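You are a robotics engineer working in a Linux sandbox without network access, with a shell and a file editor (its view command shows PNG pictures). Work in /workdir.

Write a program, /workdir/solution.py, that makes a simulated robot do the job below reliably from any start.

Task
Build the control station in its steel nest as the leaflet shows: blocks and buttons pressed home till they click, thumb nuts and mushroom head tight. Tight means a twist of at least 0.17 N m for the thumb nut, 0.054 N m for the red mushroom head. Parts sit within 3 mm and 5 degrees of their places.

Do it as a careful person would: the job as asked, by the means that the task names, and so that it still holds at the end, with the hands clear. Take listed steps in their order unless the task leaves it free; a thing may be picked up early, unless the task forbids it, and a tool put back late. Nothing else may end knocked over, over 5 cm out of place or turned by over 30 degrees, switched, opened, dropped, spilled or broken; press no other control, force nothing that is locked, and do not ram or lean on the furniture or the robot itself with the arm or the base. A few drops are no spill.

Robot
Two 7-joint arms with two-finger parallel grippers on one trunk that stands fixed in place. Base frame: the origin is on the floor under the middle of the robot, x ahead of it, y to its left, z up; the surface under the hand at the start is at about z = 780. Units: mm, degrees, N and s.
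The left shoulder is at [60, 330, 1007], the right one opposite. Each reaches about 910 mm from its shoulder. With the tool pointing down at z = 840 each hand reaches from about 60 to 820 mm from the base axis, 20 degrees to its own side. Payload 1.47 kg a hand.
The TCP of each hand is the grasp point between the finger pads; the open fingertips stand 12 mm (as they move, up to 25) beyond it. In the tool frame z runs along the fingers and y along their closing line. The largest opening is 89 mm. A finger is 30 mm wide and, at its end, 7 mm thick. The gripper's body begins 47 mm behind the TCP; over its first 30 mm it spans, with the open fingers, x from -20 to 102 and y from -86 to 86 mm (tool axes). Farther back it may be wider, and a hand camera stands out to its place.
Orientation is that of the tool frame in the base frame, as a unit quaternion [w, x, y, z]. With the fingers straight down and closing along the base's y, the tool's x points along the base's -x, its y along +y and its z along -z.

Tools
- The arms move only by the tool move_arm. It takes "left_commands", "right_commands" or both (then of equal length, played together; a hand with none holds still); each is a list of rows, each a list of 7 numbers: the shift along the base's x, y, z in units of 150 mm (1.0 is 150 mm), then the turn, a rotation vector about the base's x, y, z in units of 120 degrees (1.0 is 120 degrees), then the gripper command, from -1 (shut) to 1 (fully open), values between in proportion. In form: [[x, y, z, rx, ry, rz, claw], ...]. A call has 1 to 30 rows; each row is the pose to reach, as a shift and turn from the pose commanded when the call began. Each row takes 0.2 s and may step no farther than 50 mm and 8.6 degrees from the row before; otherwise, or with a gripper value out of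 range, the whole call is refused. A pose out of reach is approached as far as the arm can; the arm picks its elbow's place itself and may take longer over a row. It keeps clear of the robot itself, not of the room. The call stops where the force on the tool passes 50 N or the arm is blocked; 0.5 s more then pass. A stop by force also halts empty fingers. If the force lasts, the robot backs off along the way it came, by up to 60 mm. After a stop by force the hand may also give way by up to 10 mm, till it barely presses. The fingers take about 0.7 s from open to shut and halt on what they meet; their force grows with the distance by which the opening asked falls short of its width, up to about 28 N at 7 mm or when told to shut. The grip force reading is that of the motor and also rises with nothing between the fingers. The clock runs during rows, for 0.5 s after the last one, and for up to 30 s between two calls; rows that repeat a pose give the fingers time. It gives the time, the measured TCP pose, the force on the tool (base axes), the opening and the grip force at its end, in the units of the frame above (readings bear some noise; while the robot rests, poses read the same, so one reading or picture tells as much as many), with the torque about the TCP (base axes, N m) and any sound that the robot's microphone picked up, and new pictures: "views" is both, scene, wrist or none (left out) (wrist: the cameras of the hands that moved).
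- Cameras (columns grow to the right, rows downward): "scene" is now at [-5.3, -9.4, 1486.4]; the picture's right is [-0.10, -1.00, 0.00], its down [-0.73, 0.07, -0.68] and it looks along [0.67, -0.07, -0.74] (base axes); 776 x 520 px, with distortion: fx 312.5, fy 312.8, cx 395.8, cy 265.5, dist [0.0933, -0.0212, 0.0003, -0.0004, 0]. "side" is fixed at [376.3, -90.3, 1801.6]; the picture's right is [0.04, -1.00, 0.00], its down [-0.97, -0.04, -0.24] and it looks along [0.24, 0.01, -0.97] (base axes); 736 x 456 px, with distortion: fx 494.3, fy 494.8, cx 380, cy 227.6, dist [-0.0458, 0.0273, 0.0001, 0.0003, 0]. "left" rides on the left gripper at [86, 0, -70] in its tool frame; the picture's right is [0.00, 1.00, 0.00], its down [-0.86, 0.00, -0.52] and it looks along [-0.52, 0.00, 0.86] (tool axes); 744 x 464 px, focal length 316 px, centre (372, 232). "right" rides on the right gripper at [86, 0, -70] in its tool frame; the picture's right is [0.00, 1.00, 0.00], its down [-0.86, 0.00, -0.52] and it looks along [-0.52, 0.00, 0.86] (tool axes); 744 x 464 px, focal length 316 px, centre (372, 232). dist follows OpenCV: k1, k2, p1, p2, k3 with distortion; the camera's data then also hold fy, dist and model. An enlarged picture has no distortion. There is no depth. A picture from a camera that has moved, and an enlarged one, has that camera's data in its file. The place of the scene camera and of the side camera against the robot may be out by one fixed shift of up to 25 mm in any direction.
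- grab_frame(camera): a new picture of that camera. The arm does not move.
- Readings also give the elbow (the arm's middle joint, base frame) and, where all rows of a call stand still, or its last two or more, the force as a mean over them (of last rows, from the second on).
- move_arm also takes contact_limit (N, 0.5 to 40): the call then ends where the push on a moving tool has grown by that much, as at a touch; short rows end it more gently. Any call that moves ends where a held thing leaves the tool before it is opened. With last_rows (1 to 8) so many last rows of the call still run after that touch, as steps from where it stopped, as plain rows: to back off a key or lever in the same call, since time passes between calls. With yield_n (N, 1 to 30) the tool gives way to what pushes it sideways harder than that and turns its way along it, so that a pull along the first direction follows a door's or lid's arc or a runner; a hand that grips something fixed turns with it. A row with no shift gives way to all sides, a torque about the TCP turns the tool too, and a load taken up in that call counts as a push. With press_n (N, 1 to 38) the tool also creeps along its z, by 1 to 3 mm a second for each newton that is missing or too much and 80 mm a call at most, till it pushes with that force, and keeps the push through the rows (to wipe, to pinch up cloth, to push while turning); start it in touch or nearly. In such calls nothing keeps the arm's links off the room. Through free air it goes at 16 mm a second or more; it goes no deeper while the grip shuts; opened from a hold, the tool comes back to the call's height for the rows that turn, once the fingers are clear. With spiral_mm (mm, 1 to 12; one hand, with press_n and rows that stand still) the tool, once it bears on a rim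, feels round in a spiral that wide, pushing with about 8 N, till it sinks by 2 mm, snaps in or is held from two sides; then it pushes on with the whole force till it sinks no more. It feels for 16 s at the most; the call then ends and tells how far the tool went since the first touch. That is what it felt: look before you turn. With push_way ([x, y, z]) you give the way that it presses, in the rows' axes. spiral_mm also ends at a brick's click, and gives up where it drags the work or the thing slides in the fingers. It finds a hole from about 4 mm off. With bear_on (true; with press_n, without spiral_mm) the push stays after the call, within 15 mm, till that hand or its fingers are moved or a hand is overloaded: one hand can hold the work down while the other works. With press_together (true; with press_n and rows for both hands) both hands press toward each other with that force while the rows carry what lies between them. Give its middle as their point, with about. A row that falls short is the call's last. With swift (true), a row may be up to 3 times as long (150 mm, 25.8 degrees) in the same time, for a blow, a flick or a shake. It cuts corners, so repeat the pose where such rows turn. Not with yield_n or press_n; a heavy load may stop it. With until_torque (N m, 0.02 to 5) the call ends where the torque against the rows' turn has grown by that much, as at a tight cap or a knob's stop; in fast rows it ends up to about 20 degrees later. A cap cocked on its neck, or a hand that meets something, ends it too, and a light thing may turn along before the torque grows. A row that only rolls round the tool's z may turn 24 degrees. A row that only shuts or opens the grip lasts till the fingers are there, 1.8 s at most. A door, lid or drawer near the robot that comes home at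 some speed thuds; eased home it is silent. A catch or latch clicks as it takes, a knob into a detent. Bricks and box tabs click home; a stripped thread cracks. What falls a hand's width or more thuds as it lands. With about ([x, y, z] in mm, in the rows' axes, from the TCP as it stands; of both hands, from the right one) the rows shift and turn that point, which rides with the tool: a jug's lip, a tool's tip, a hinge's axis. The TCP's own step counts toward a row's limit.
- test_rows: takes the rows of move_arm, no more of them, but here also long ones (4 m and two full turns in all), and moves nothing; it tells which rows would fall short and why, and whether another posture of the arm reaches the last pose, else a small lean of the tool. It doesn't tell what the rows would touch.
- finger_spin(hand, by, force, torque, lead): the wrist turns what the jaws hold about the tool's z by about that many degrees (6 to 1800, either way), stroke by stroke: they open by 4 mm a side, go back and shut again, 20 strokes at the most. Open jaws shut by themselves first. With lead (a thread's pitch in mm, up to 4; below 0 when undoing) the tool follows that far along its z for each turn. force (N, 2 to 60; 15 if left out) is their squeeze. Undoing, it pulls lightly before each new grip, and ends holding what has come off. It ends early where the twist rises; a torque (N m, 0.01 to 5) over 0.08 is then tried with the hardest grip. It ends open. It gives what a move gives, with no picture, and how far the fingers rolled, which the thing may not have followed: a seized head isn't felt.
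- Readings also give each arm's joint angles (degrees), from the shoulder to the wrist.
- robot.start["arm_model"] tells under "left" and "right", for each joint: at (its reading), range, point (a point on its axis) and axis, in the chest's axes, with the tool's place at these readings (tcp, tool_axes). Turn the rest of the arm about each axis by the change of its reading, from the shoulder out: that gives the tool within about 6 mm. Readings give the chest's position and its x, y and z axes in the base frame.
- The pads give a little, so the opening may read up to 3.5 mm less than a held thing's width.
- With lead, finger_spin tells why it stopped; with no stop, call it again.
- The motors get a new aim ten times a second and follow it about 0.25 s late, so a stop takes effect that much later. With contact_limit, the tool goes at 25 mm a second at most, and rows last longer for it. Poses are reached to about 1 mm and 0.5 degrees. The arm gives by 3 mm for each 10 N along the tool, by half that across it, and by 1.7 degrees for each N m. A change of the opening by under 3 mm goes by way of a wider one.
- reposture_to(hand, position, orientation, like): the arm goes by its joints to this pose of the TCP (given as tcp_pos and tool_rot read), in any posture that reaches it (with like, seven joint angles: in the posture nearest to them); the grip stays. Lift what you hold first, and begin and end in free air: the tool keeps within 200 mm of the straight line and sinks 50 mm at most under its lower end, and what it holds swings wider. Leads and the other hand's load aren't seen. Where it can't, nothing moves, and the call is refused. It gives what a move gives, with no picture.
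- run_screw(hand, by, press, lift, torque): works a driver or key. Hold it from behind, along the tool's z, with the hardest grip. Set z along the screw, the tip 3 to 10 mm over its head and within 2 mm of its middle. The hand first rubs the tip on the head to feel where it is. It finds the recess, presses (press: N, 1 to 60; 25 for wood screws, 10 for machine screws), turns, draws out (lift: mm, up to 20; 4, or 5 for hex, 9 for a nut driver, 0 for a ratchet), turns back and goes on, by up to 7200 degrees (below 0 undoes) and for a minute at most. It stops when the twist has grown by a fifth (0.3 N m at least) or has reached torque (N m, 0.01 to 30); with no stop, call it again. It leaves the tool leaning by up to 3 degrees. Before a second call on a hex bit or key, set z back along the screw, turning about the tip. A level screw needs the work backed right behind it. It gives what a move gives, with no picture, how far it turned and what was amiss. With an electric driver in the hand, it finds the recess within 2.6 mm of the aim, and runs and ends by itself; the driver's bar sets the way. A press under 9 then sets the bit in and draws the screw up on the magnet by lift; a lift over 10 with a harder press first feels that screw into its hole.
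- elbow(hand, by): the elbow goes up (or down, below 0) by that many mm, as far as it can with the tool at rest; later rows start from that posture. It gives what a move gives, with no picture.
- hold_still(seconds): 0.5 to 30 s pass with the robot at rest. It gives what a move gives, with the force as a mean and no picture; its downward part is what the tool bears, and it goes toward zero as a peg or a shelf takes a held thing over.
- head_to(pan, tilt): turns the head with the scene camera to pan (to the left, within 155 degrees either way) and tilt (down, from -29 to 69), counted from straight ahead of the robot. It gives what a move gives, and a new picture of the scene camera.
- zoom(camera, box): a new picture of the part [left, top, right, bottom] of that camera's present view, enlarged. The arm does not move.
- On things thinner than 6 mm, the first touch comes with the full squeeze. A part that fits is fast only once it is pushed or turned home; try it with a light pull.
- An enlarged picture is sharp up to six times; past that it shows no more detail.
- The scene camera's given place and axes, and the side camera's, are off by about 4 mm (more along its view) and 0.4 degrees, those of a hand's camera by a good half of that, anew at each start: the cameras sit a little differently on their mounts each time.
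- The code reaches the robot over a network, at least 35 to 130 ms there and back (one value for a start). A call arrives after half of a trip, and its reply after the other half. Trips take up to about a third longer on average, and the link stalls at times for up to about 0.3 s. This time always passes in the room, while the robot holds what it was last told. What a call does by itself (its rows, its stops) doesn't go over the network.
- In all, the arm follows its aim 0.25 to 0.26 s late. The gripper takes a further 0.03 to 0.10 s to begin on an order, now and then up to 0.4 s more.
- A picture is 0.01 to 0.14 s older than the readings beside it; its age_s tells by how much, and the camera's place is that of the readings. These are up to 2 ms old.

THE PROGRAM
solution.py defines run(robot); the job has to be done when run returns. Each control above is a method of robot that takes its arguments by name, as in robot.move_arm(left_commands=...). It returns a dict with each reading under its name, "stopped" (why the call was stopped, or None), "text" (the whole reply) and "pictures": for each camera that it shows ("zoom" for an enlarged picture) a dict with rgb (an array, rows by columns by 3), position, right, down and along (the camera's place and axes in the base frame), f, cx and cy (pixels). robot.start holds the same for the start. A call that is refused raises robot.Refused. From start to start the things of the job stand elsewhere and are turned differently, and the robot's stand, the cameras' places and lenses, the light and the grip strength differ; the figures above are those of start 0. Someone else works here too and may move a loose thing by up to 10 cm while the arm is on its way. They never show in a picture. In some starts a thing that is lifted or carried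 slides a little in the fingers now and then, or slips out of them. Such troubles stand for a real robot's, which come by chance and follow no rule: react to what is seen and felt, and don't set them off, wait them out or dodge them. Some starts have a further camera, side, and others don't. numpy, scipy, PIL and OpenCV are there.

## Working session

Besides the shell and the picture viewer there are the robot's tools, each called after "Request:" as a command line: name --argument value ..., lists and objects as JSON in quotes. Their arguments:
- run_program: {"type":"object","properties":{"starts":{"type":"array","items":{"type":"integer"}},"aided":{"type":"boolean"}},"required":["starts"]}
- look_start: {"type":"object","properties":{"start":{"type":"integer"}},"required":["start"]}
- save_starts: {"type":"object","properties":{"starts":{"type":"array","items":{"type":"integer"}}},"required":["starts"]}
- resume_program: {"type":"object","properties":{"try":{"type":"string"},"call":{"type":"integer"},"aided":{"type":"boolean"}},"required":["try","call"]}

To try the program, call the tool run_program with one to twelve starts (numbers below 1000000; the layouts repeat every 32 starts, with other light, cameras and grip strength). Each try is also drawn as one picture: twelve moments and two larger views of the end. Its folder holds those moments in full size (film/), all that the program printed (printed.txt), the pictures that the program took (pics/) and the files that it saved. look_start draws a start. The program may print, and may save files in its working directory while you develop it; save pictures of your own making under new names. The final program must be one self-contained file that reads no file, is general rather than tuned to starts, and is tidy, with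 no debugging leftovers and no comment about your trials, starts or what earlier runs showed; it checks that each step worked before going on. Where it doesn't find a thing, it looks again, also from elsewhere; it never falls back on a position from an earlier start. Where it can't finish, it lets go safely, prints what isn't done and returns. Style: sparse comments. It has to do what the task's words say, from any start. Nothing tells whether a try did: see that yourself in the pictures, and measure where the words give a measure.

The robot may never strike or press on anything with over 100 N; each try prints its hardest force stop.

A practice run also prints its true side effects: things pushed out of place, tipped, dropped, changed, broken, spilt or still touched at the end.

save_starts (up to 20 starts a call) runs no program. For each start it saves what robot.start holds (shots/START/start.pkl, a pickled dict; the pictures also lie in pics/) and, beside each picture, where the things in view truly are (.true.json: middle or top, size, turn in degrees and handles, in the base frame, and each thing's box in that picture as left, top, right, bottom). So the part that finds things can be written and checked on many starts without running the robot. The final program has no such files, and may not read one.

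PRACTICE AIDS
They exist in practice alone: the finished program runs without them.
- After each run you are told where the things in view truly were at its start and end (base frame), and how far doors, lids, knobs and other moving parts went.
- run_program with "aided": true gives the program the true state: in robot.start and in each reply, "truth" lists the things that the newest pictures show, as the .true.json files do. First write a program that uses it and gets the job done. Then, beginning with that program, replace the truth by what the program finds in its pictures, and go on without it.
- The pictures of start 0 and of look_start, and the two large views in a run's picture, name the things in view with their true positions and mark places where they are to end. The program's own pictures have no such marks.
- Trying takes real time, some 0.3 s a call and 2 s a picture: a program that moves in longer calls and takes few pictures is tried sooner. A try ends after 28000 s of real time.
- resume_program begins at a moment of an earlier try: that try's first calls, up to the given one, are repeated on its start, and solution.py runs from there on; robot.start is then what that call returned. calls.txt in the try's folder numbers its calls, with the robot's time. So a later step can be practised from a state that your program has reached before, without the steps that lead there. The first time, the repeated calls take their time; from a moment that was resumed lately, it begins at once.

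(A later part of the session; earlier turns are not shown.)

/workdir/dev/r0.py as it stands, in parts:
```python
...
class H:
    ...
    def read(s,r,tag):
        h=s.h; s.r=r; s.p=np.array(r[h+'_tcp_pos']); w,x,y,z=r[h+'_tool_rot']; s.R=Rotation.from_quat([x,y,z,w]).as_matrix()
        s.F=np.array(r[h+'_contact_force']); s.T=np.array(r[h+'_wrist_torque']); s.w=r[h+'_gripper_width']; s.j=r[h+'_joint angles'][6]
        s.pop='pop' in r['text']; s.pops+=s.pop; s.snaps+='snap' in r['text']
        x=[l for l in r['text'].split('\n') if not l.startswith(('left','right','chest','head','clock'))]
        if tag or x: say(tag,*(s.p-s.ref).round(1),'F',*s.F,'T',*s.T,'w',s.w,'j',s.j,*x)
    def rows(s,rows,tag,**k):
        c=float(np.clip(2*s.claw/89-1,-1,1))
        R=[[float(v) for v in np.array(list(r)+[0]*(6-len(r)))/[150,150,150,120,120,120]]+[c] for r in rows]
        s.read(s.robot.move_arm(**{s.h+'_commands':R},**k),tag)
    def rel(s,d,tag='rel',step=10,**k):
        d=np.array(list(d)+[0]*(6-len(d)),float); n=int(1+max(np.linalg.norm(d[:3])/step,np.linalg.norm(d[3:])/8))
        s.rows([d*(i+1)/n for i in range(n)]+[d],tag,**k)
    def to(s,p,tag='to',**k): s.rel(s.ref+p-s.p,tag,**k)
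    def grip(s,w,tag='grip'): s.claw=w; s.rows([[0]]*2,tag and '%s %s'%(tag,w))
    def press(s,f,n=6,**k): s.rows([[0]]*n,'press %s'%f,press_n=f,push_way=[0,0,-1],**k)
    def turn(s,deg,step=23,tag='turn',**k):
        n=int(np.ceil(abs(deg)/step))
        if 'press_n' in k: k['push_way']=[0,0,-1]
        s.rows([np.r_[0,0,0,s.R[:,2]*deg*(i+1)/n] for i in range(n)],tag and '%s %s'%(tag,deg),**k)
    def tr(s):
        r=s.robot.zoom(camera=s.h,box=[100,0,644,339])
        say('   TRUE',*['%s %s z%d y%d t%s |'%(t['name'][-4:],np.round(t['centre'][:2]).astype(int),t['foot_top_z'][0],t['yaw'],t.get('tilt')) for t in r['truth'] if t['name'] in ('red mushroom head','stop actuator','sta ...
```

```bash
cd /workdir; cat $(ls -d runs/* | tail -1)/log.txt | sed 's/over.*| ator/ator/'
```

```text
start 0.5 0.3 12.2 F 0.4 -0.3 -0.2 T -0.04 0.04 0.06 w 39.6 j 3.4
rel -0.4 0.1 12.4 F -0.5 0.4 -0.6 T -0.01 -0.02 0.02 w 39.6 j 3.4
   TRUE ator [450 -15] z832 y-50 t0 | head [450 -15] z873 y121 t2 |
low -0.2 0.2 8.8 F -0.2 0.2 0.4 T -0.02 0.0 0.0 w 39.6 j 3.5
   TRUE ator [450 -15] z832 y-50 t0 | head [450 -15] z869 y120 t2 |
grip 43.5 -0.2 0.2 8.8 F 0.1 -0.2 0.0 T 0.03 0.0 -0.01 w 43.5 j 3.5
   TRUE ator [450 -15] z832 y-50 t0 | head [450 -15] z868 y120 t0 |
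rel 0.0 0.2 7.2 F -0.5 0.0 0.1 T -0.03 0.0 -0.03 w 43.5 j 3.6
grip 38.3 0.0 0.2 7.3 F 0.0 0.0 -0.3 T 0.02 0.02 -0.01 w 39.5 j 3.6
   TRUE ator [450 -15] z832 y-50 t0 | head [450 -15] z868 y120 t0 |
rel 0.5 0.7 12.1 F 0.5 -0.7 -0.1 T -0.02 -0.02 -0.02 w 39.5 j 3.5
   TRUE ator [449 -15] z832 y-50 t0 | head [450 -15] z872 y120 t1 |
grip 43.5 0.0 0.2 10.3 F 0.8 -0.1 0.2 T -0.01 -0.02 -0.05 w 43.0 j 3.5
   TRUE ator [449 -15] z832 y-50 t0 | head [449 -15] z868 y119 t0 |
to -0.1 -0.5 27.9 F 0.4 0.4 -0.7 T 0.0 0.02 -0.01 w 0.1 j 3.0
turn -140 0.0 -0.4 28.0 F 0.3 0.8 0.7 T 0.01 0.01 0.01 w 0.1 j -135.7
press 3 0.2 0.0 23.5 F -0.5 -1.1 3.6 T 0.0 0.05 0.02 w 0.1 j -135.5
turn 140 0.2 -0.8 23.1 F -0.4 0.2 3.3 T -0.02 0.0 0.01 w 0.1 j 2.8
turn 140 -0.2 -0.4 22.6 F -1.3 -0.8 3.3 T -0.04 0.0 -0.02 w 0.1 j 141.1
press 1 -0.3 -0.5 22.7 F 1.5 0.2 1.0 T 0.02 -0.02 0.01 w 0.1 j 140.7
   TRUE ator [450 -15] z832 y-50 t0 | head [450 -15] z867 y-148 t0 |
press 3 -0.1 -0.1 22.9 F -0.8 -0.4 3.6 T -0.01 -0.01 0.03 w 0.1 j -136.3
turn 140 0.0 -0.6 22.3 F 0.3 0.0 3.3 T 0.04 -0.03 0.0 w 0.1 j 1.9
turn 140 -0.1 0.2 21.8 F -0.9 -1.2 3.1 T -0.04 0.01 0.05 w 0.1 j 140.2
press 1 -0.3 0.1 21.9 F 0.1 -0.9 1.0 T -0.02 0.02 0.01 w 0.1 j 140.1
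   TRUE ator [450 -15] z832 y-50 t0 | head [450 -15] z866 y-46 t0 |
press 6 0.7 1.1 21.6 F 0.4 -1.4 5.9 T -0.01 0.06 0.02 w 0.1 j -136.4 heard: pop
turn 140 0.7 -0.3 20.9 F -0.6 -3.4 5.0 T -0.08 0.08 0.0 w 0.1 j 1.5
turn 140 0.3 0.1 20.4 F -0.3 -0.9 5.9 T -0.09 0.01 0.03 w 0.1 j 140.6
press 1 -1.0 0.0 21.1 F 0.4 0.4 1.3 T -0.02 -0.02 0.01 w 0.1 j 140.5
   TRUE ator [449 -14] z832 y-52 t0 | head [449 -14] z865 y40 t0 |
press 6 0.7 0.0 20.4 F -2.0 -1.5 6.0 T -0.03 0.1 -0.04 w 0.1 j -136.7
turn 140 0.4 -0.1 20.1 F -1.8 -0.8 6.3 T -0.11 0.07 -0.02 w 0.1 j 1.8
turn 140 0.5 0.2 19.8 F -2.0 -0.4 6.1 T -0.07 0.03 -0.02 w 0.1 j 141.0
press 1 0.3 0.0 20.0 F 1.0 -0.3 1.0 T 0.0 -0.01 0.05 w 0.1 j 140.7
   TRUE ator [450 -14] z832 y-52 t0 | head [450 -14] z864 y133 t0 |
press 10 0.0 0.2 19.8 F -4.1 -2.9 10.6 T -0.14 0.25 -0.04 w 0.1 j -136.5
turn 140 0.8 1.2 19.2 F -1.9 0.5 9.0 T -0.08 0.11 0.0 w 0.1 j 1.4
turn 140 0.9 0.0 19.0 F -2.7 -2.5 11.2 T -0.21 0.12 0.04 w 0.1 j 140.1
press 1 0.0 0.0 19.0 F 0.7 0.0 0.4 T 0.02 -0.02 0.01 w 0.1 j 139.9
   TRUE ator [450 -14] z832 y-52 t0 | head [450 -14] z863 y-143 t0 |
```

```bash
cd /workdir; cat > /tmp/x.py <<'EOF'
def run(robot):
    h=H(robot); h.rel([-0.9,0.3,0],'')
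    while h.p[2]-h.ref[2]>9.1: h.rows([[0,0,-0.3]]*4,'')
    h.grip(43.5); h.tr()
    h.grip(52,''); h.rel([0,0,30],''); h.grip(0,'')
    h.to([0,0,28],''); h.to([0,0,28],''); h.turn(-140,tag='')
    for k in range(10):
        h.press(2.5,8); h.turn(280,press_n=2.5); z=h.p[2]-h.ref[2]
        h.rel([0,0,5],''); h.tr(); h.turn(-280,tag=''); h.to([0,0,z+2.5],'')
        if h.pops: return
    h.rel([0,0,10],''); h.grip(50,''); h.to([0,0,1],''); h.to([0,0,1])
    for w in (39,38.3,37.5,36):
        h.grip(w)
        for i in range(3): h.turn(20,step=5,until_torque=0.1)
        h.grip(50,''); h.tr()
        if h.pops: return
EOF
cat dev/r0.py /tmp/x.py > solution.py
```

```text
(no output)
```

Request:
resume_program --try "018_start4" --call 358 --aided true

```text
start 4: the program ran to its end; ended at 631 s after 47 calls; force stops 0; side effects: none; picture: runs/026_start4/film.png
truly, at the start (base frame, mm): steel nest middle [443.0, 27.0, 789.0], turned -81.0 degrees; station box middle [489.0, 307.0, 817.0], turned -88.0 degrees; cable gland middle [643.0, 439.0, 794.0], turned -1.0 degrees; cable gland middle [543.0, 14.0, 790.0], turned -156.0 degrees; station cover middle [579.0, 311.0, 795.0], turned -88.0 degrees; green contact block middle [735.0, -170.0, 797.0], turned -146.0 degrees; blue lamp block middle [642.0, -332.0, 801.0], turned -44.0 degrees; red contact block middle [729.0, -75.0, 797.0], turned -179.0 degrees; thumb nut middle [665.0, -61.0, 788.0], turned 12.0 degrees; thumb nut middle [658.0, -3.0, 788.0], turned -58.0 degrees; green run button middle [661.0, -196.0, 797.0], turned -144.0 degrees; blue pilot lens middle [716.0, -10.0, 795.0], turned -101.0 degrees; stop actuator middle [540.0, -178.0, 803.0], turned -94.0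 degrees; red mushroom head middle [605.0, -200.0, 795.0], turned 99.0 degrees; button tray middle [558.0, -255.0, 787.0], turned -90.0 degrees; orange wooden block middle [474.0, -482.0, 802.0], turned -13.0 degrees
truly, at the end (base frame, mm): steel nest middle [443.0, 27.0, 789.0], turned -81.0 degrees; station box middle [443.0, 28.0, 823.0], turned -81.0 degrees; cable gland middle [643.0, 439.0, 794.0], turned -1.0 degrees; cable gland middle [543.0, 14.0, 790.0], turned -156.0 degrees; station cover middle [443.0, 27.0, 831.0], turned -81.0 degrees; green contact block middle [735.0, -170.0, 797.0], turned -146.0 degrees; blue lamp block middle [642.0, -332.0, 801.0], turned -44.0 degrees; red contact block middle [729.0, -75.0, 797.0], turned -179.0 degrees; thumb nut middle [431.0, 107.0, 850.0], turned 16.0 degrees; thumb nut middle [455.0, -51.0, 850.0], turned -71.0 degrees; green run button middle [661.0, -196.0, 797.0], turned -144.0 degrees; blue pilot lens middle [716.0, -10.0, 795.0], turned -101.0 degrees; stop actuator middle [450.0, -14.0, 851.0], turned -54.0 degrees; red mushroom head middle [450.0, -14.0, 875.0], turned -93.0 degrees; button tray middle [558.0, -255.0, 787.0], turned -90.0 degrees; target sheet middle [774.0, 66.0, 780.0]
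```

```bash
cd /workdir; cat $(ls -d runs/* | tail -1)/log.txt | sed 's/over.*| ator/ator/'
```

```text
start 0.5 0.3 12.2 F 0.4 -0.3 -0.2 T -0.04 0.04 0.06 w 39.6 j 3.4
grip 43.5 0.1 0.2 8.4 F 0.4 -0.2 0.5 T -0.03 -0.02 -0.03 w 43.8 j 3.5
   TRUE ator [450 -15] z832 y-50 t0 | head [450 -15] z868 y120 t0 |
press 2.5 0.0 0.5 23.5 F -1.4 0.2 3.5 T 0.0 0.06 -0.01 w 0.1 j -135.2
turn 280 -0.3 0.5 22.5 F -1.2 -0.8 2.2 T 0.01 0.04 0.01 w 0.1 j 142.0
   TRUE ator [450 -14] z832 y-50 t0 | head [450 -14] z867 y-128 t0 |
press 2.5 -0.3 0.0 22.7 F 0.0 -0.7 2.9 T 0.0 0.05 -0.01 w 0.1 j -134.8
turn 280 -0.8 0.0 22.0 F -0.6 0.1 1.1 T 0.0 -0.02 0.04 w 0.1 j 142.2
   TRUE ator [450 -15] z832 y-50 t0 | head [450 -15] z866 y13 t0 |
press 2.5 0.5 -0.4 21.9 F -1.1 0.0 2.7 T 0.01 0.04 -0.01 w 0.1 j -134.8
turn 280 0.1 -0.6 21.1 F -0.8 0.5 2.6 T 0.0 0.06 0.01 w 0.1 j 142.0
   TRUE ator [450 -15] z832 y-50 t0 | head [450 -15] z865 y137 t0 |
press 2.5 1.0 1.0 21.1 F -0.9 -1.0 2.7 T 0.0 0.05 0.0 w 0.1 j -134.6
turn 280 0.1 0.8 20.3 F -0.8 -0.3 0.3 T -0.01 0.04 0.02 w 0.1 j 142.4 heard: pop
   TRUE ator [450 -14] z832 y-54 t0 | head [450 -14] z864 y-93 t0 |
```

```bash
cd /workdir; cat > /tmp/x.py <<'EOF'
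def run(robot):
    h=H(robot); h.rel([-0.9,0.3,0],'')
    while h.p[2]-h.ref[2]>9.1: h.rows([[0,0,-0.3]]*4,'')
    h.grip(43.5); h.tr()
    h.grip(52,''); h.rel([0,0,30],''); h.grip(0,'')
    h.to([0,0,28],''); h.to([0,0,28],''); h.turn(-140,tag='')
    h.press(2.5,8); h.turn(280,press_n=2.5); h.rel([0,0,5],''); h.tr(); h.turn(-280,tag=''); h.read(robot.hold_still(seconds=20),'wait'); h.to([0,0,25],'')
    for f in (2.5,4,5,6,8,10,13,16):
        h.press(f,6)
        if h.pops: break
    h.press(1,8); h.rel([0,0,5],''); h.tr()
    for k in range(5):
        if h.pops: break
        h.to([0,0,24.5-k*0.8],''); h.press(2.5,8)
        for i in range(4):
            h.turn(70,press_n=2.5)
            if h.pops: break
        h.rel([0,0,5],''); h.tr(); h.turn(-70*(i+1),tag='')
    h.rel([0,0,10],''); h.grip(50,''); h.turn(-h.j,tag=''); h.to([0,0,5],''); h.to([0,0,5]); h.grip(0)
    for lift in (13,20):
        h.rel([0,0,lift],step=4); h.tr()
        for f in (3,3,4.5,6,9):
            h.press(f,8)
            if h.snaps: break
        h.press(1,8); h.tr()
        if h.snaps: break
    h.grip(50); h.tr()
EOF
cat dev/r0.py /tmp/x.py > solution.py
```

```text
(no output)
```

Request:
resume_program --try "018_start4" --call 358 --aided true

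```text
start 4: the program ran to its end; ended at 673 s after 65 calls; force stops 0; side effects: none; picture: runs/027_start4/film.png
truly, at the start (base frame, mm): steel nest middle [443.0, 27.0, 789.0], turned -81.0 degrees; station box middle [489.0, 307.0, 817.0], turned -88.0 degrees; cable gland middle [643.0, 439.0, 794.0], turned -1.0 degrees; cable gland middle [543.0, 14.0, 790.0], turned -156.0 degrees; station cover middle [579.0, 311.0, 795.0], turned -88.0 degrees; green contact block middle [735.0, -170.0, 797.0], turned -146.0 degrees; blue lamp block middle [642.0, -332.0, 801.0], turned -44.0 degrees; red contact block middle [729.0, -75.0, 797.0], turned -179.0 degrees; thumb nut middle [665.0, -61.0, 788.0], turned 12.0 degrees; thumb nut middle [658.0, -3.0, 788.0], turned -58.0 degrees; green run button middle [661.0, -196.0, 797.0], turned -144.0 degrees; blue pilot lens middle [716.0, -10.0, 795.0], turned -101.0 degrees; stop actuator middle [540.0, -178.0, 803.0], turned -94.0 degrees; red mushroom head middle [605.0, -200.0, 795.0], turned 99.0 degrees; button tray middle [558.0, -255.0, 787.0], turned -90.0 degrees; orange wooden block middle [474.0, -482.0, 802.0], turned -13.0 degrees
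truly, at the end (base frame, mm): steel nest middle [443.0, 27.0, 789.0], turned -81.0 degrees; station box middle [443.0, 28.0, 823.0], turned -81.0 degrees; cable gland middle [643.0, 439.0, 794.0], turned -1.0 degrees; cable gland middle [543.0, 14.0, 790.0], turned -156.0 degrees; station cover middle [443.0, 27.0, 831.0], turned -81.0 degrees; green contact block middle [735.0, -170.0, 797.0], turned -146.0 degrees; blue lamp block middle [642.0, -332.0, 801.0], turned -44.0 degrees; red contact block middle [729.0, -75.0, 797.0], turned -179.0 degrees; thumb nut middle [431.0, 107.0, 850.0], turned 16.0 degrees; thumb nut middle [455.0, -51.0, 850.0], turned -71.0 degrees; green run button middle [661.0, -196.0, 797.0], turned -144.0 degrees; blue pilot lens middle [716.0, -10.0, 795.0], turned -101.0 degrees; stop actuator middle [451.0, -15.0, 851.0], turned -50.0 degrees; red mushroom head middle [451.0, -15.0, 878.0], turned -131.0 degrees; button tray middle [558.0, -255.0, 787.0], turned -90.0 degrees; target sheet middle [774.0, 66.0, 780.0]
```

```bash
cd /workdir; cat $(ls -d runs/* | tail -1)/log.txt | sed 's/over.*| ator/ator/'
```

```text
start 0.5 0.3 12.2 F 0.4 -0.3 -0.2 T -0.04 0.04 0.06 w 39.6 j 3.4
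grip 43.5 0.1 0.2 8.4 F 0.4 -0.2 0.5 T -0.03 -0.02 -0.03 w 43.8 j 3.5
   TRUE ator [450 -15] z832 y-50 t0 | head [450 -15] z868 y120 t0 |
press 2.5 0.1 0.2 23.5 F -1.4 -0.6 3.1 T -0.04 0.04 -0.02 w 0.1 j -135.1
turn 280 -0.3 0.0 22.5 F 0.4 0.7 0.8 T 0.01 0.0 0.0 w 0.1 j 141.5
   TRUE ator [450 -14] z832 y-50 t0 | head [450 -14] z867 y-132 t0 |
wait 0.0 0.0 27.7 F 0.0 0.2 0.1 T 0.03 0.05 0.01 w 0.1 j -135.5
press 2.5 0.1 0.3 22.7 F -0.9 -1.0 3.5 T -0.04 0.05 -0.02 w 0.1 j -135.3
press 4 0.2 0.4 22.7 F -0.1 -1.6 4.1 T -0.01 0.1 -0.02 w 0.1 j -135.3
press 5 0.2 0.4 22.7 F -0.6 -0.9 5.8 T -0.04 0.07 -0.04 w 0.1 j -135.2
press 6 0.2 0.4 22.7 F -1.5 -2.3 5.8 T -0.02 0.1 -0.03 w 0.1 j -135.2
press 8 0.2 0.4 22.7 F -1.7 -2.2 8.0 T -0.05 0.13 0.01 w 0.1 j -135.2
press 10 1.0 1.1 22.1 F -2.2 -0.7 9.4 T -0.01 0.2 0.01 w 0.1 j -135.3 heard: pop
press 1 0.7 1.0 22.2 F 0.0 -1.3 2.6 T -0.03 0.04 0.0 w 0.1 j -135.2
   TRUE ator [450 -14] z832 y-50 t0 | head [450 -14] z867 y-132 t0 |
to 0.4 -0.5 5.1 F 0.6 0.0 -0.2 T 0.01 -0.02 -0.01 w 50.7 j -0.8
grip 0 0.3 -0.4 5.3 F 0.3 -0.1 1.3 T -0.02 0.02 0.02 w 40.1 j -0.8
rel 0.7 -0.7 18.6 F 0.2 -0.1 -0.2 T -0.05 0.01 0.02 w 40.1 j -1.1
   TRUE ator [451 -15] z845 y-50 t0 | head [451 -15] z880 y-131 t0 |
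press 3 0.0 -0.2 7.7 F 0.3 0.3 -0.1 T 0.02 0.0 0.02 w 40.1 j -0.8
press 3 0.2 0.2 6.2 F -0.8 -0.5 2.3 T -0.01 0.02 0.0 w 40.1 j -0.7
press 4.5 0.0 0.1 5.2 F -0.5 -1.1 3.7 T -0.04 0.02 0.03 w 40.1 j -0.6
press 6 0.1 0.3 5.2 F -1.3 -0.5 5.7 T -0.06 0.07 0.0 w 40.1 j -0.6
press 9 0.2 0.4 5.1 F -2.1 -1.0 9.9 T 0.0 0.03 0.01 w 40.1 j -0.8
press 1 0.3 -0.5 5.4 F -0.8 0.0 0.2 T 0.03 0.02 0.02 w 40.1 j -0.8
   TRUE ator [451 -15] z832 y-50 t1 | head [451 -15] z867 y-131 t1 |
rel 0.4 -0.4 24.9 F 0.7 -0.4 0.1 T -0.03 -0.02 0.0 w 40.1 j -1.2
   TRUE ator [451 -15] z852 y-50 t1 | head [451 -15] z886 y-131 t1 |
press 3 0.5 0.0 14.3 F 0.5 0.5 -0.5 T 0.02 -0.02 0.02 w 40.1 j -0.9
press 3 0.3 0.4 6.3 F -1.5 0.2 3.2 T -0.03 0.03 0.0 w 40.1 j -0.7
press 4.5 0.3 0.3 5.0 F -1.2 0.3 3.6 T 0.07 0.03 -0.02 w 40.1 j -0.8
press 6 0.3 0.6 5.0 F -0.4 -1.2 5.8 T -0.03 0.04 0.02 w 40.1 j -0.6
press 9 0.4 0.7 4.9 F -2.5 -1.1 8.9 T 0.01 0.08 0.01 w 40.1 j -0.7
press 1 0.4 -0.5 5.4 F -0.2 0.2 0.1 T -0.01 -0.04 -0.01 w 40.1 j -0.7
   TRUE ator [451 -15] z832 y-50 t1 | head [451 -15] z867 y-131 t1 |
grip 50 0.4 -0.4 5.4 F 0.5 -0.3 -0.7 T -0.02 0.0 -0.01 w 50.2 j -0.7
   TRUE ator [451 -15] z832 y-50 t0 | head [451 -15] z867 y-131 t0 |
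```

```bash
cd /workdir; ls; ls dev; ls runs | tail -20; wc -l dev/*.py; cat dev/r0.py
```

```text
dev
pics
runs
shots
solution.py
start0
a_base.py
b_shapes.py
c_vision.py
clash.py
clean.py
d_arm.py
dims.py
dims2.py
e1.py
e2.py
e3.py
e4.py
e5.py
e6.py
e7.py
e8.py
e_bench.py
f_plan.py
g_task.py
geo0.py
lg.sh
lib.py
make.sh
mont.py
mounts.pkl
old_arm.py
r0.py
show.py
top.py
tri.py
v1.py
x0.py
x1.py
x2.py
x3.py
z_debug.py
016_start7
016_start8
016_start9
017_start1
017_start2
017_start3
017_start4
018_start1
018_start2
018_start3
018_start4
019_start4
020_start4
021_start4
022_start4
023_start4
024_start4
025_start4
026_start4
027_start4
   109 dev/a_base.py
   277 dev/b_shapes.py
   424 dev/c_vision.py
    15 dev/clash.py
  1757 dev/clean.py
   157 dev/d_arm.py
   103 dev/dims.py
     9 dev/dims2.py
    19 dev/e1.py
    19 dev/e2.py
    16 dev/e3.py
    24 dev/e4.py
    24 dev/e5.py
    13 dev/e6.py
    31 dev/e7.py
    45 dev/e8.py
   149 dev/e_bench.py
   180 dev/f_plan.py
   461 dev/g_task.py
    66 dev/geo0.py
    25 dev/lib.py
    11 dev/mont.py
   129 dev/old_arm.py
    31 dev/r0.py
    41 dev/show.py
    20 dev/top.py
    32 dev/tri.py
     7 dev/v1.py
    73 dev/x0.py
    32 dev/x1.py
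    62 dev/x2.py
    75 dev/x3.py
   121 dev/z_debug.py
  4557 total
import numpy as np
from scipy.spatial.transform import Rotation
np.set_printoptions(suppress=True,precision=2,linewidth=200)
OUT=open('log.txt','w')
def say(*a): print(*a,file=OUT,flush=True)
class H:
    def __init__(s,robot,hand='right',ref=(449.7,-15.2,890.7)):
        s.robot,s.h,s.ref,s.claw,s.pops,s.snaps=robot,hand,np.array(ref),0,0,0; s.read(robot.start,'start')
    def read(s,r,tag):
        h=s.h; s.r=r; s.p=np.array(r[h+'_tcp_pos']); w,x,y,z=r[h+'_tool_rot']; s.R=Rotation.from_quat([x,y,z,w]).as_matrix()
        s.F=np.array(r[h+'_contact_force']); s.T=np.array(r[h+'_wrist_torque']); s.w=r[h+'_gripper_width']; s.j=r[h+'_joint angles'][6]
        s.pop='pop' in r['text']; s.pops+=s.pop; s.snaps+='snap' in r['text']
        x=[l for l in r['text'].split('\n') if not l.startswith(('left','right','chest','head','clock'))]
        if tag or x: say(tag,*(s.p-s.ref).round(1),'F',*s.F,'T',*s.T,'w',s.w,'j',s.j,*x)
    def rows(s,rows,tag,**k):
        c=float(np.clip(2*s.claw/89-1,-1,1))
        R=[[float(v) for v in np.array(list(r)+[0]*(6-len(r)))/[150,150,150,120,120,120]]+[c] for r in rows]
        s.read(s.robot.move_arm(**{s.h+'_commands':R},**k),tag)
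    def rel(s,d,tag='rel',step=10,**k):
        d=np.array(list(d)+[0]*(6-len(d)),float); n=int(1+max(np.linalg.norm(d[:3])/step,np.linalg.norm(d[3:])/8))
        s.rows([d*(i+1)/n for i in range(n)]+[d],tag,**k)
    def to(s,p,tag='to',**k): s.rel(s.ref+p-s.p,tag,**k)
    def grip(s,w,tag='grip'): s.claw=w; s.rows([[0]]*2,tag and '%s %s'%(tag,w))
    def press(s,f,n=6,**k): s.rows([[0]]*n,'press %s'%f,press_n=f,push_way=[0,0,-1],**k)
    def turn(s,deg,step=23,tag='turn',**k):
        n=int(np.ceil(abs(deg)/step))
        if 'press_n' in k: k['push_way']=[0,0,-1]
        s.rows([np.r_[0,0,0,s.R[:,2]*deg*(i+1)/n] for i in range(n)],tag and '%s %s'%(tag,deg),**k)
    def tr(s):
        r=s.robot.zoom(camera=s.h,box=[100,0,644,339])
        say('   TRUE',*['%s %s z%d y%d t%s |'%(t['name'][-4:],np.round(t['centre'][:2]).astype(int),t['foot_top_z'][0],t['yaw'],t.get('tilt')) for t in r['truth'] if t['name'] in ('red mushroom head','stop actuator','station cover')])
```

```bash
cd /workdir; cat dev/g_task.py
```

```text
# ---------------------------------------------------------------- the job

class Step:
    """A part's seat on its base; it meets the base at entry over that seat, and a thread begins at thread."""

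    def __init__(self, shape, base, offset, entry, hover=42, push=8, click=False, thread=0, pitch=0, torque=0):
        self.shape, self.base, self.offset, self.entry, self.hover = shape, base, offset, entry, hover
        self.push, self.click, self.thread, self.pitch, self.torque = push, click, thread, pitch, torque
        self.part, self.done = None, False

    def seat(self, bench):
        return bench.placed(self.base).pose @ self.offset


def leaflet():
    return [Step(BOX, NEST, Pose([0, 0, 10]), 8),
            *[Step(BLOCKS[colour], BOX, Pose([x, 0, 4]), 7, push=15, click=True) for colour, x in PLACES.items()],
            *[Step(GLAND, BOX, upright([104.5 * end, 0, 10], 90 - 90 * end), 20, push=6) for end in (1, -1)],
            Step(COVER, BOX, Pose([0, 0, 30]), 17, hover=48),
            *[Step(NUT, COVER, Pose([x, 0, 22]), 14, push=3, thread=6, pitch=1, torque=0.18) for x in STUDS],
            *[Step(BUTTONS[colour], COVER, Pose([x, 0, 12]), 10, push=14, click=True) for colour, x in PLACES.items()],
            Step(MUSHROOM, BUTTONS[RED], Pose([0, 0, 28]), 11, push=3, thread=7.5, pitch=1.25, torque=0.06)]


SURVEY_BOX = 140, 0, 604, 289
STATIONS = [((560, 480, 320), -90, 0), ((560, 300, 320), -90, 0), ((530, 130, 320), -90, 0), ((470, 130, 260), 15, -20),
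            ((530, 150, 320), 90, 0), ((560, 350, 320), 90, 0), ((480, 380, 260), 45, -20)]
FAR_STATIONS = [((480, 380, 300), 40, -48), ((480, 130, 300), 10, -48)]
FEEL_AROUND = np.vstack([radius * rim(1, 0.5)[start::step, :2] for radius, start, step in ((0.8, 0, 3), (1.6, 1, 2), (2.4, 0, 1))])
TORQUE_NOISE = 0.09


class Scout:
    """Moves the hands about, and keeps the map of the bench up to date."""

    def __init__(self, robot):
        self.arms = [Arm(robot, "left"), Arm(robot, "right")]
        self.bench, self.leads = Bench(), []

    def park(self, arm):
        if not arm.pose.near(arm.rest, 10, 10):
            arm.move(*route(arm, Room(self.bench), arm.rest))
            if arm.elbow_aside > 60:
                arm.take_posture(arm.rest)

    def go(self, arm, goal):
        for other in self.arms:
            if other is not arm:
                self.park(other)
        room = Room(self.bench)
        arm.move(*route(arm, room, room.lifted(arm, goal)))
        if arm.elbow_aside > 150:
            arm.lift_elbow()

    def stereo_views(self, arm, pose):
        arm.claw, views = FULL_OPENING, []
        for side in (-1, 1):
            self.go(arm, pose.shifted(side * pose.R @ CAMERA.R @ [26, 14, 0]))
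            views.append(arm.view(SURVEY_BOX))
        return views

    def tour(self, shift=(0, 0, 0)):
        """Pairs of views down on the bench, and across it."""
        views, far_views = [], []
        for arm in self.arms:
            for stations, taken in ((STATIONS, views), (FAR_STATIONS, far_views)):
                for (x, y, z), yaw, lean in stations:
                    place = vec(x, y * arm.side, self.bench.height + z) + shift
                    taken += self.stereo_views(arm, tool_pose(place, yaw * arm.side, lean))
        return views, far_views

    def finger_close_up(self, arm):
        for yaw in (-50, 50, -90):
            self.go(arm, tool_pose([430, 250 * arm.side, self.bench.height + 150], yaw * arm.side))
            view = arm.look(arm.pose(vec(*product((-15, 15), (-59, 59), (-22, 14)))), margin=18)
            view.fingers = Thing(finger_shape(FULL_OPENING), view.tool)
            if calibrate_on_fingers(view) > 0.75:
                return view
        raise Trouble("the hand camera does not show its fingers clearly")

    def get_ready(self):
        bench = self.bench
        for arm in self.arms:
            arm.grip(FULL_OPENING)
            arm.take_posture(arm.rest)
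        close_ups = [self.finger_close_up(arm) for arm in self.arms]
        views, far_views = self.tour()
        for arm in self.arms:
            balance(arm.lens, [view for view in views if view.lens is arm.lens])
        bench.search(views, WORK_AREA)
        for rough, reaches in ((True, (6, 4, 3, 2, 1.5)), (False, (2, 1.5, 1))):
            level = [bench.laid(thing) for thing in bench.things
                     if thing.shape not in TRAYS and (rough or thing.level)]
            bench.height += calibrate(close_ups, views, level, reaches)
            bench.review(views)
        self.take_stock(views, far_views)

    def take_stock(self, views, far_views):
        self.bench.search(views, WORK_AREA)
        self.bench.map_out(views, far_views)
        self.leads = self.bench.lumps()[-5:]

    def look_around(self, point):
        arm = min(self.arms, key=lambda arm: np.linalg.norm(point - arm.shoulder))
        out = (point - arm.shoulder) * [1, 1, 0]
        place = arm.shoulder + unit(out) * np.clip(np.linalg.norm(out) - 30, 350, 580)
        place[0], place[2] = max(place[0], 340), self.bench.height + 250
        return [view for turn in (-60, 60) for view in self.stereo_views(arm, tool_pose(place, bearing(out) + turn))]

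    def lose(self, part):
        for group in (self.bench.loose, self.bench.built):
            if part in group:
                group.remove(part)
        self.leads.append(part.middle)

    def find(self, shape):
        """Follows up the leads on all that is missing, and if need be tours the bench again from other places."""
        bench = self.bench
        for shift in ((-40, 0, -30), (20, 0, 30), None):
            while self.leads and bench.missing():
                point = self.leads.pop()
                views = self.look_around(point)
                bench.review(views)
                for fallen in (False, True):
                    if bench.missing():
                        bench.search(views, (point[:2] - 170, point[:2] + 170), fallen)
            self.leads.clear()
            if any(thing.shape is shape for thing in bench.loose + bench.fixed):
                return
            if shift:
                views, far_views = self.tour(shift)
                bench.review(views)
                self.take_stock(views, far_views)
                self.leads += [thing.middle for thing in bench.built[:1]]
        raise Trouble(f"the {shape.name} was not found")


class Handler(Scout):
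    """Picks parts up and puts them down."""

    def confirm(self, arm, part):
        """Refits the part in a close picture."""
        view, others = arm.look(part.cloud, margin=25), self.bench.around(part)
        found = self.bench.refined(part, [view] + part.views[:4] * (not part.level), others)
        if judge(found, [view], others)[0] < CERTAIN:
            found = best([self.bench.refined(part, [view], others), self.bench.best_turned(part, [view])])
        if found.score < SURE:
            self.bench.refuted.append(part)
            self.lose(part)
            raise Trouble("it is not where it was")
        part.adopt(found)

    def sight_load(self, arm, view):
        """Updates where the part sits in the fingers; True if the picture shows it clearly."""
        shape, pose, axes = arm.held.shape, view.tool @ arm.held.pose, about_z(tool_yaw(view.tool))
        found = fit(Thing(shape, pose), [view], (1.5, 0.5, 0.05, 0.05, 0.05, 1), (), (2.5, 1.5, 1, 0.7), axes)
        if not found.pose.near(pose, 0.5, 1) or not 0 < arm.held.edge_score < found.edge_score + 0.1:
            starts = [nudged(pose, np.r_[0, 0, -drop, turn * axes[:, 1]], view.tool([0, 0, 15]))
                      for drop, turn in product((0, 4), (0, -10, 10))]
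            free = [fit(Thing(shape, start), [view], (3, 0.5, 3, 2, 8, 1), (), axes=axes) for start in starts]
            found = plainer(found, max(free, key=lambda thing: thing.edge_score))
        if found.edge_score > SURE:
            arm.held.pose, arm.held.edge_score = view.tool.inverse() @ found.pose, found.edge_score
        view.loads.append(Thing(shape, view.tool @ arm.held.pose))
        return found.edge_score > SURE

    def pick(self, part, transfer):
        arm, grip = transfer.arm, transfer.grip
        planned = part.pose @ transfer.pick_spin @ grip.pose
        arm.claw = grip.opening
        self.go(arm, planned.raised(HOVER))
        self.confirm(arm, part)
        pose = part.pose @ transfer.pick_spin
        tool = pose @ grip.pose
        if not tool.near(planned, 12, 15) or effort(arm, tool) + Room(self.bench, part).crowding(tool, grip) == np.inf:
            raise Trouble("it needs another grip")
        arm.settle(tool.raised(HOVER - 10), 0.8, 2)
        if arm.feel(tool, 4) and not arm.pose.near(tool, 3, 3):
            self.lose(part)
            raise Trouble("something is in the way of the fingers")
        if not arm.pose.near(tool, 1.5, 2):
            arm.feel(tool, 4)
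        arm.grip(0)
        if abs(arm.width - grip.width + 1) > 3.5:
            self.lose(part)
            raise Trouble("the fingers missed it")
        x, _, z = arm.pose.inverse()(pose.p)
        self.bench.loose.remove(part)
        arm.held = Thing(part.shape, Pose([x, 0, z], grip.pose.R.T))
        if not self.sight_load(arm, arm.look(part.cloud)) or arm.feel(arm.aim.raised(22), 10):
            self.lose(self.let_go(arm))
            raise Trouble("the fingers have no good hold")

    def let_go(self, arm, play=7):
        part, arm.held = arm.load, None
        arm.grip(arm.width + play)
        return part

    def put_down(self, arm, pose):
        self.go(arm, pose.raised(HOVER) @ arm.held.pose.inverse())
        clear = self.sight_load(arm, arm.look(arm.load.cloud))
        tool = pose @ arm.held.pose.inverse()
        arm.feel(tool.raised(-5), 3)
        early = arm.pose.p[2] - tool.p[2]
        if early > 12 and not arm.tried[arm.held]:
            arm.tried[arm.held] += 1
            self.bench.bare[np.linalg.norm(self.bench.bare[:, :2] - pose.p[:2], axis=1) < 60, 2] = 0
            raise Trouble("the spot is taken")
        part = self.bench.laid(self.let_go(arm))
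        self.bench.loose.append(part)
        if early > 4 or not clear:
            self.lose(part)
        arm.move(arm.aim.raised(HOVER), step=20)

    def empty_hands(self):
        for arm in self.arms:
            if arm.held and arm.width < 10:
                self.lose(self.let_go(arm))
            elif arm.held:
                room, shape, hold = Room(self.bench), arm.held.shape, arm.held.pose.inverse()
                rests = [max(shape.rests, key=lambda rest: rest[2] @ arm.load.pose.R[2])]
                poses = (spot @ spin for spot in free_spots(room, shape, arm.pose.p, rests) for spin in spins(shape))
                fitting = (pose for pose in poses if effort(arm, pose @ hold) < 2 and room.for_arm(arm, pose @ hold) > 1)
                self.put_down(arm, next(fitting, self.bench.laid(arm.load).pose))
            elif arm.claw == 0:
                arm.grip(arm.width + 8)

    def relay(self, part, seat=None):
        """A move to a free spot: upright and in reach of the seat, or on its side if it stands on its head."""
        room, shape, overturned = Room(self.bench, part), part.shape, part.pose.tilt > 135
        source, goal = Site(room, shape, part.pose), seat and Site(room, shape, seat)
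        near = (part.pose.p + seat.p) / 2 if seat and part.pose.tilt < 45 else part.pose.p
        for spot in islice(free_spots(room, shape, near, shape.rests[1:-1] if overturned else shape.rests[:1]), 60):
            stop = Site(room, shape, spot)
            if overturned or not seat or best_transfer(self.arms, stop, goal, 9):
                there = best_transfer(self.arms, source, stop, 24)
                if there:
                    return there
        return None

    def plan(self, shape, seat):
        """The next move: a part to its seat, or to a spot from where it can get there, or a neighbour out of its way."""
        parts, moves = [thing for thing in self.bench.loose if thing.shape is shape], []
        for part in parts:
            room = Room(self.bench, part)
            direct = best_transfer(self.arms, Site(room, shape, part.pose), Site(room, shape, seat), 14)
            relay = None if direct and direct.cost < 9 else self.relay(part, seat)
            moves += [(move.cost + 5 * (move is relay), part, move, move is direct) for move in (direct, relay) if move]
        if moves:
            return min(moves, key=first)[1:]
        centres = vec(seat.p, *[part.middle for part in parts])
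        for distance, other in sorted(((gap(other.cloud, centres, centres), other) for other in self.bench.loose), key=first):
            relay = distance < 60 and other not in parts and self.relay(other)
            if relay:
                return other, relay, False
        for part in parts:
            self.bench.refuted.append(part)
            self.lose(part)
        raise Trouble("no hand can get hold of it")


class Builder(Handler):
    """Puts the parts in their places."""

    def __init__(self, robot):
        super().__init__(robot)
        self.steps = leaflet()

    def sight_seat(self, step, views):
        base = self.bench.placed(step.base)
        found = fit(base, views, (1.5, 1.5, 0.05, 0.05, 0.05, 0.3), self.bench.around(base), (4, 2.5, 1.5, 1, 0.7))
        return (found if found.edge_score > SURE else base).pose @ step.offset

    def feel_in(self, arm, step, seat):
        """Slides the part about under a light push till it sinks in; True if it did."""
        arm.press(3, rows=6)
        for offset in FEEL_AROUND:
            miss = arm.load.pose.p - seat.p
            if miss[2] < step.entry - 2.8:
                return True
            caught = miss[2] < step.entry - 1.5 or np.linalg.norm(arm.force[:2]) > 5
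            arm.press(3, rows=3, slide=0.15 * arm.force[:2] if caught else np.clip(offset - miss[:2], -2, 2))
        return False

    def enter(self, arm, step, transfer):
        """Brings the held part over its seat and lowers it in; gives the seat as seen from close by."""
        def tool(height):
            return (seat @ transfer.goal_spin).raised(height) @ arm.held.pose.inverse()

        def sight():
            views.append(arm.look(arm.load.cloud, window))
            if not self.sight_load(arm, views[-1]):
                raise Trouble("it sits badly in the fingers")
            return self.sight_seat(step, views)

        seat, views, aside = step.seat(self.bench), [], min(70, step.shape.radius + 12)
        window = self.bench.placed(step.base).cloud
        window = window[np.linalg.norm(window - seat.p, axis=1) < step.shape.radius + 35]
        self.go(arm, min((tool(step.hover) @ Pose([0, y, 0]) for y in (-aside, aside)), key=arm.strain))
        seat = sight()
        for _ in range(2):
            if effort(arm, tool(step.thread)) + Room(self.bench).crowding(tool(step.thread), transfer.grip) == np.inf:
                raise Trouble("it cannot be put in with this hold")
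            arm.move(tool(step.hover))
            arm.move(tool(step.entry + 5), step=15)
            seat = sight()
            arm.settle(tool(step.entry + 3))
            if self.feel_in(arm, step, seat):
                return seat
            arm.move(tool(step.entry + 8), step=15)
            seat = sight()
        raise Trouble("it does not go in")

    def push_home(self, arm, step, seat, clicks):
        for push in (step.push, step.push + 10 * step.click, step.push + 18 * step.click):
            arm.press(push, rows=8)
            down = arm.load.pose.p[2] - seat.p[2] < step.thread + 2.5
            if arm.clicks > clicks if step.click else down:
                return
        arm.press(1)
        if not step.click or not arm.feel(arm.aim.raised(8), 5) or not down:
            arm.feel(arm.aim.raised(step.entry + 5), 10)
            if arm.stopped:
                self.lose(self.let_go(arm))
            raise Trouble("it does not go home")

    def seated(self, step, part, views, height):
        """The part as the views show it, if that is at this height over its seat."""
        seat, others = step.seat(self.bench).raised(height), self.bench.around(part)
        expected = min((seat @ spin for spin in spins(step.shape)), key=lambda pose: np.linalg.norm(pose.R - part.pose.R))
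        found = fit(Thing(step.shape, expected), views, (1, 1, 0.3, 0.3, 0.3, 1), others, (2.5, 1.5, 1))
        return found if found.score > DOUBTFUL and found.pose.near(expected, 2.8, 4) else None

    def verify(self, arm, step, part, height=0):
        arm.move(arm.aim.raised(50), step=20)
        return (self.seated(step, part, [arm.look(part.cloud, margin=40)], height)
                or self.seated(step, part, self.look_around(part.middle), height))

    def install(self, arm, step, transfer):
        clicks = arm.clicks
        self.push_home(arm, step, self.enter(arm, step, transfer), clicks)
        part = self.let_go(arm, transfer.grip.opening - transfer.grip.width)
        step.part = self.verify(arm, step, part, step.thread) or (part if step.click else None)
        if step.part is None:
            self.lose(part)
            raise Trouble("it is not in its place")
        self.bench.built.append(step.part)
        step.done = not step.thread

    def widest_stroke(self, step):
        """The arm, the grip and the yaws between which the part is best turned."""
        room, place, strokes = Room(self.bench, step.part), step.seat(self.bench).p, []
        for arm, grip in product(self.arms, [grip for grip in GRIPS[step.shape] if grip.centred and grip.cost < 4]):
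            yaws = bearing(place - arm.shoulder) + 180 + np.arange(145, -146, -10)
            tools = [upright(place, yaw) @ grip.pose for yaw in yaws]
            costs = [max(effort(arm, tool), room.crowding(tool, grip) - 6) for tool in tools]
            for free, run_of in groupby(zip(costs, yaws), key=lambda pair: pair[0] < np.inf):
                own_costs, own_yaws = zip(*run_of)
                if free and len(own_yaws) > 4:
                    cost = 60 / len(own_yaws) + np.mean(own_costs) + grip.cost + arm.tried[step]
                    strokes.append((cost + arm.pose.near(arm.rest, 10, 10), arm, grip, own_yaws[0], own_yaws[-1]))
        if not strokes:
            raise Trouble("no hand can turn it")
        return min(strokes, key=first)[1:]

    def tighten(self, arm, step, most, about):
        """Turns on in small steps; True as soon as the readings leave no doubt that it is tight."""
        twists = []
        for _ in range(int(most / 2.5)):
            arm.turn(2.5, about)
            twists.append(arm.torque[2])
            if any(np.mean(twists[-n:]) - TORQUE_NOISE / np.sqrt(n) > step.torque for n in range(1, len(twists) + 1)):
                return True
            if len(twists) > 11 and np.mean(twists[-12:]) < 0.3 * step.torque:
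                break
        return False

    def screw(self, step):
        """Turns the part down its thread stroke by stroke, and the last bit gently."""
        arm, grip, start, end = self.widest_stroke(step)
        arm.tried[step] += 1
        place, turned, felt = step.part.pose.p * [1, 1, 0] + step.seat(self.bench).p * UP, 0, False
        about = None if grip.pose.tilt > 179 else place
        arm.claw = grip.opening
        self.go(arm, upright(place, start).raised(step.thread + 30) @ grip.pose)
        for _ in range(int((step.thread / step.pitch + 4) * 360 / (start - end))):
            height = max(0, step.thread - turned / 360 * step.pitch - 0.5)
            arm.settle(upright(place, start).raised(height) @ grip.pose, 0.6, 2)
            arm.grip(0)
            if abs(arm.width - grip.width) > 4:
                break
            if felt and self.tighten(arm, step, min(100, start - end), about):
                step.done = True
                break
            if not felt:
                arm.turn(start - end, about, until_torque=0.65 * step.torque)
            felt = bool(arm.stopped)
            stroke = (start - tool_yaw(arm.pose) + 10) % 360 - 10
            turned += stroke
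            arm.grip(grip.opening)
            arm.turn(-max(stroke, 1), about)
        arm.grip(grip.opening)
        down = self.verify(arm, step, step.part)
        step.done = step.done and down is not None
        if down:
            step.part.adopt(down)
        elif not any(self.verify(arm, step, step.part, height) for height in (step.thread, step.thread / 2)):
            self.lose(step.part)
            step.part = None
        if not step.done:
            raise Trouble("it is not tight")

    def advance(self, step):
        self.empty_hands()
        if step.part:
            return self.screw(step)
        self.find(step.shape)
        part, transfer, direct = self.plan(step.shape, step.seat(self.bench).raised(step.thread))
        transfer.arm.tried[transfer.grip] += 1
        self.pick(part, transfer)
        if direct:
            self.install(transfer.arm, step, transfer)
        else:
            self.put_down(transfer.arm, transfer.goal)
        transfer.arm.tried[transfer.grip] -= 1

    def build(self):
        self.get_ready()
        self.find(NEST)
        for step in self.steps:
            for _ in range(14):
                if not step.done:
                    attempt(step.shape.name, self.advance, step)
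            if not step.done:
                break

    def stand_clear(self):
        self.empty_hands()
        for arm in self.arms:
            self.park(arm)


def attempt(what, action, *arguments):
    try:
        action(*arguments)
        return True
    except Trouble as trouble:
        print(f"{what}: {trouble}")
        return False


def run(robot):
    builder = Builder(robot)
    attempt("looking over the bench", builder.build)
    for _ in range(3):
        if attempt("standing clear", builder.stand_clear):
            break
    left = [step.shape.name for step in builder.steps if not step.done]
    print("Not done: " + ", ".join(left) if left else "The control station is built.")
```

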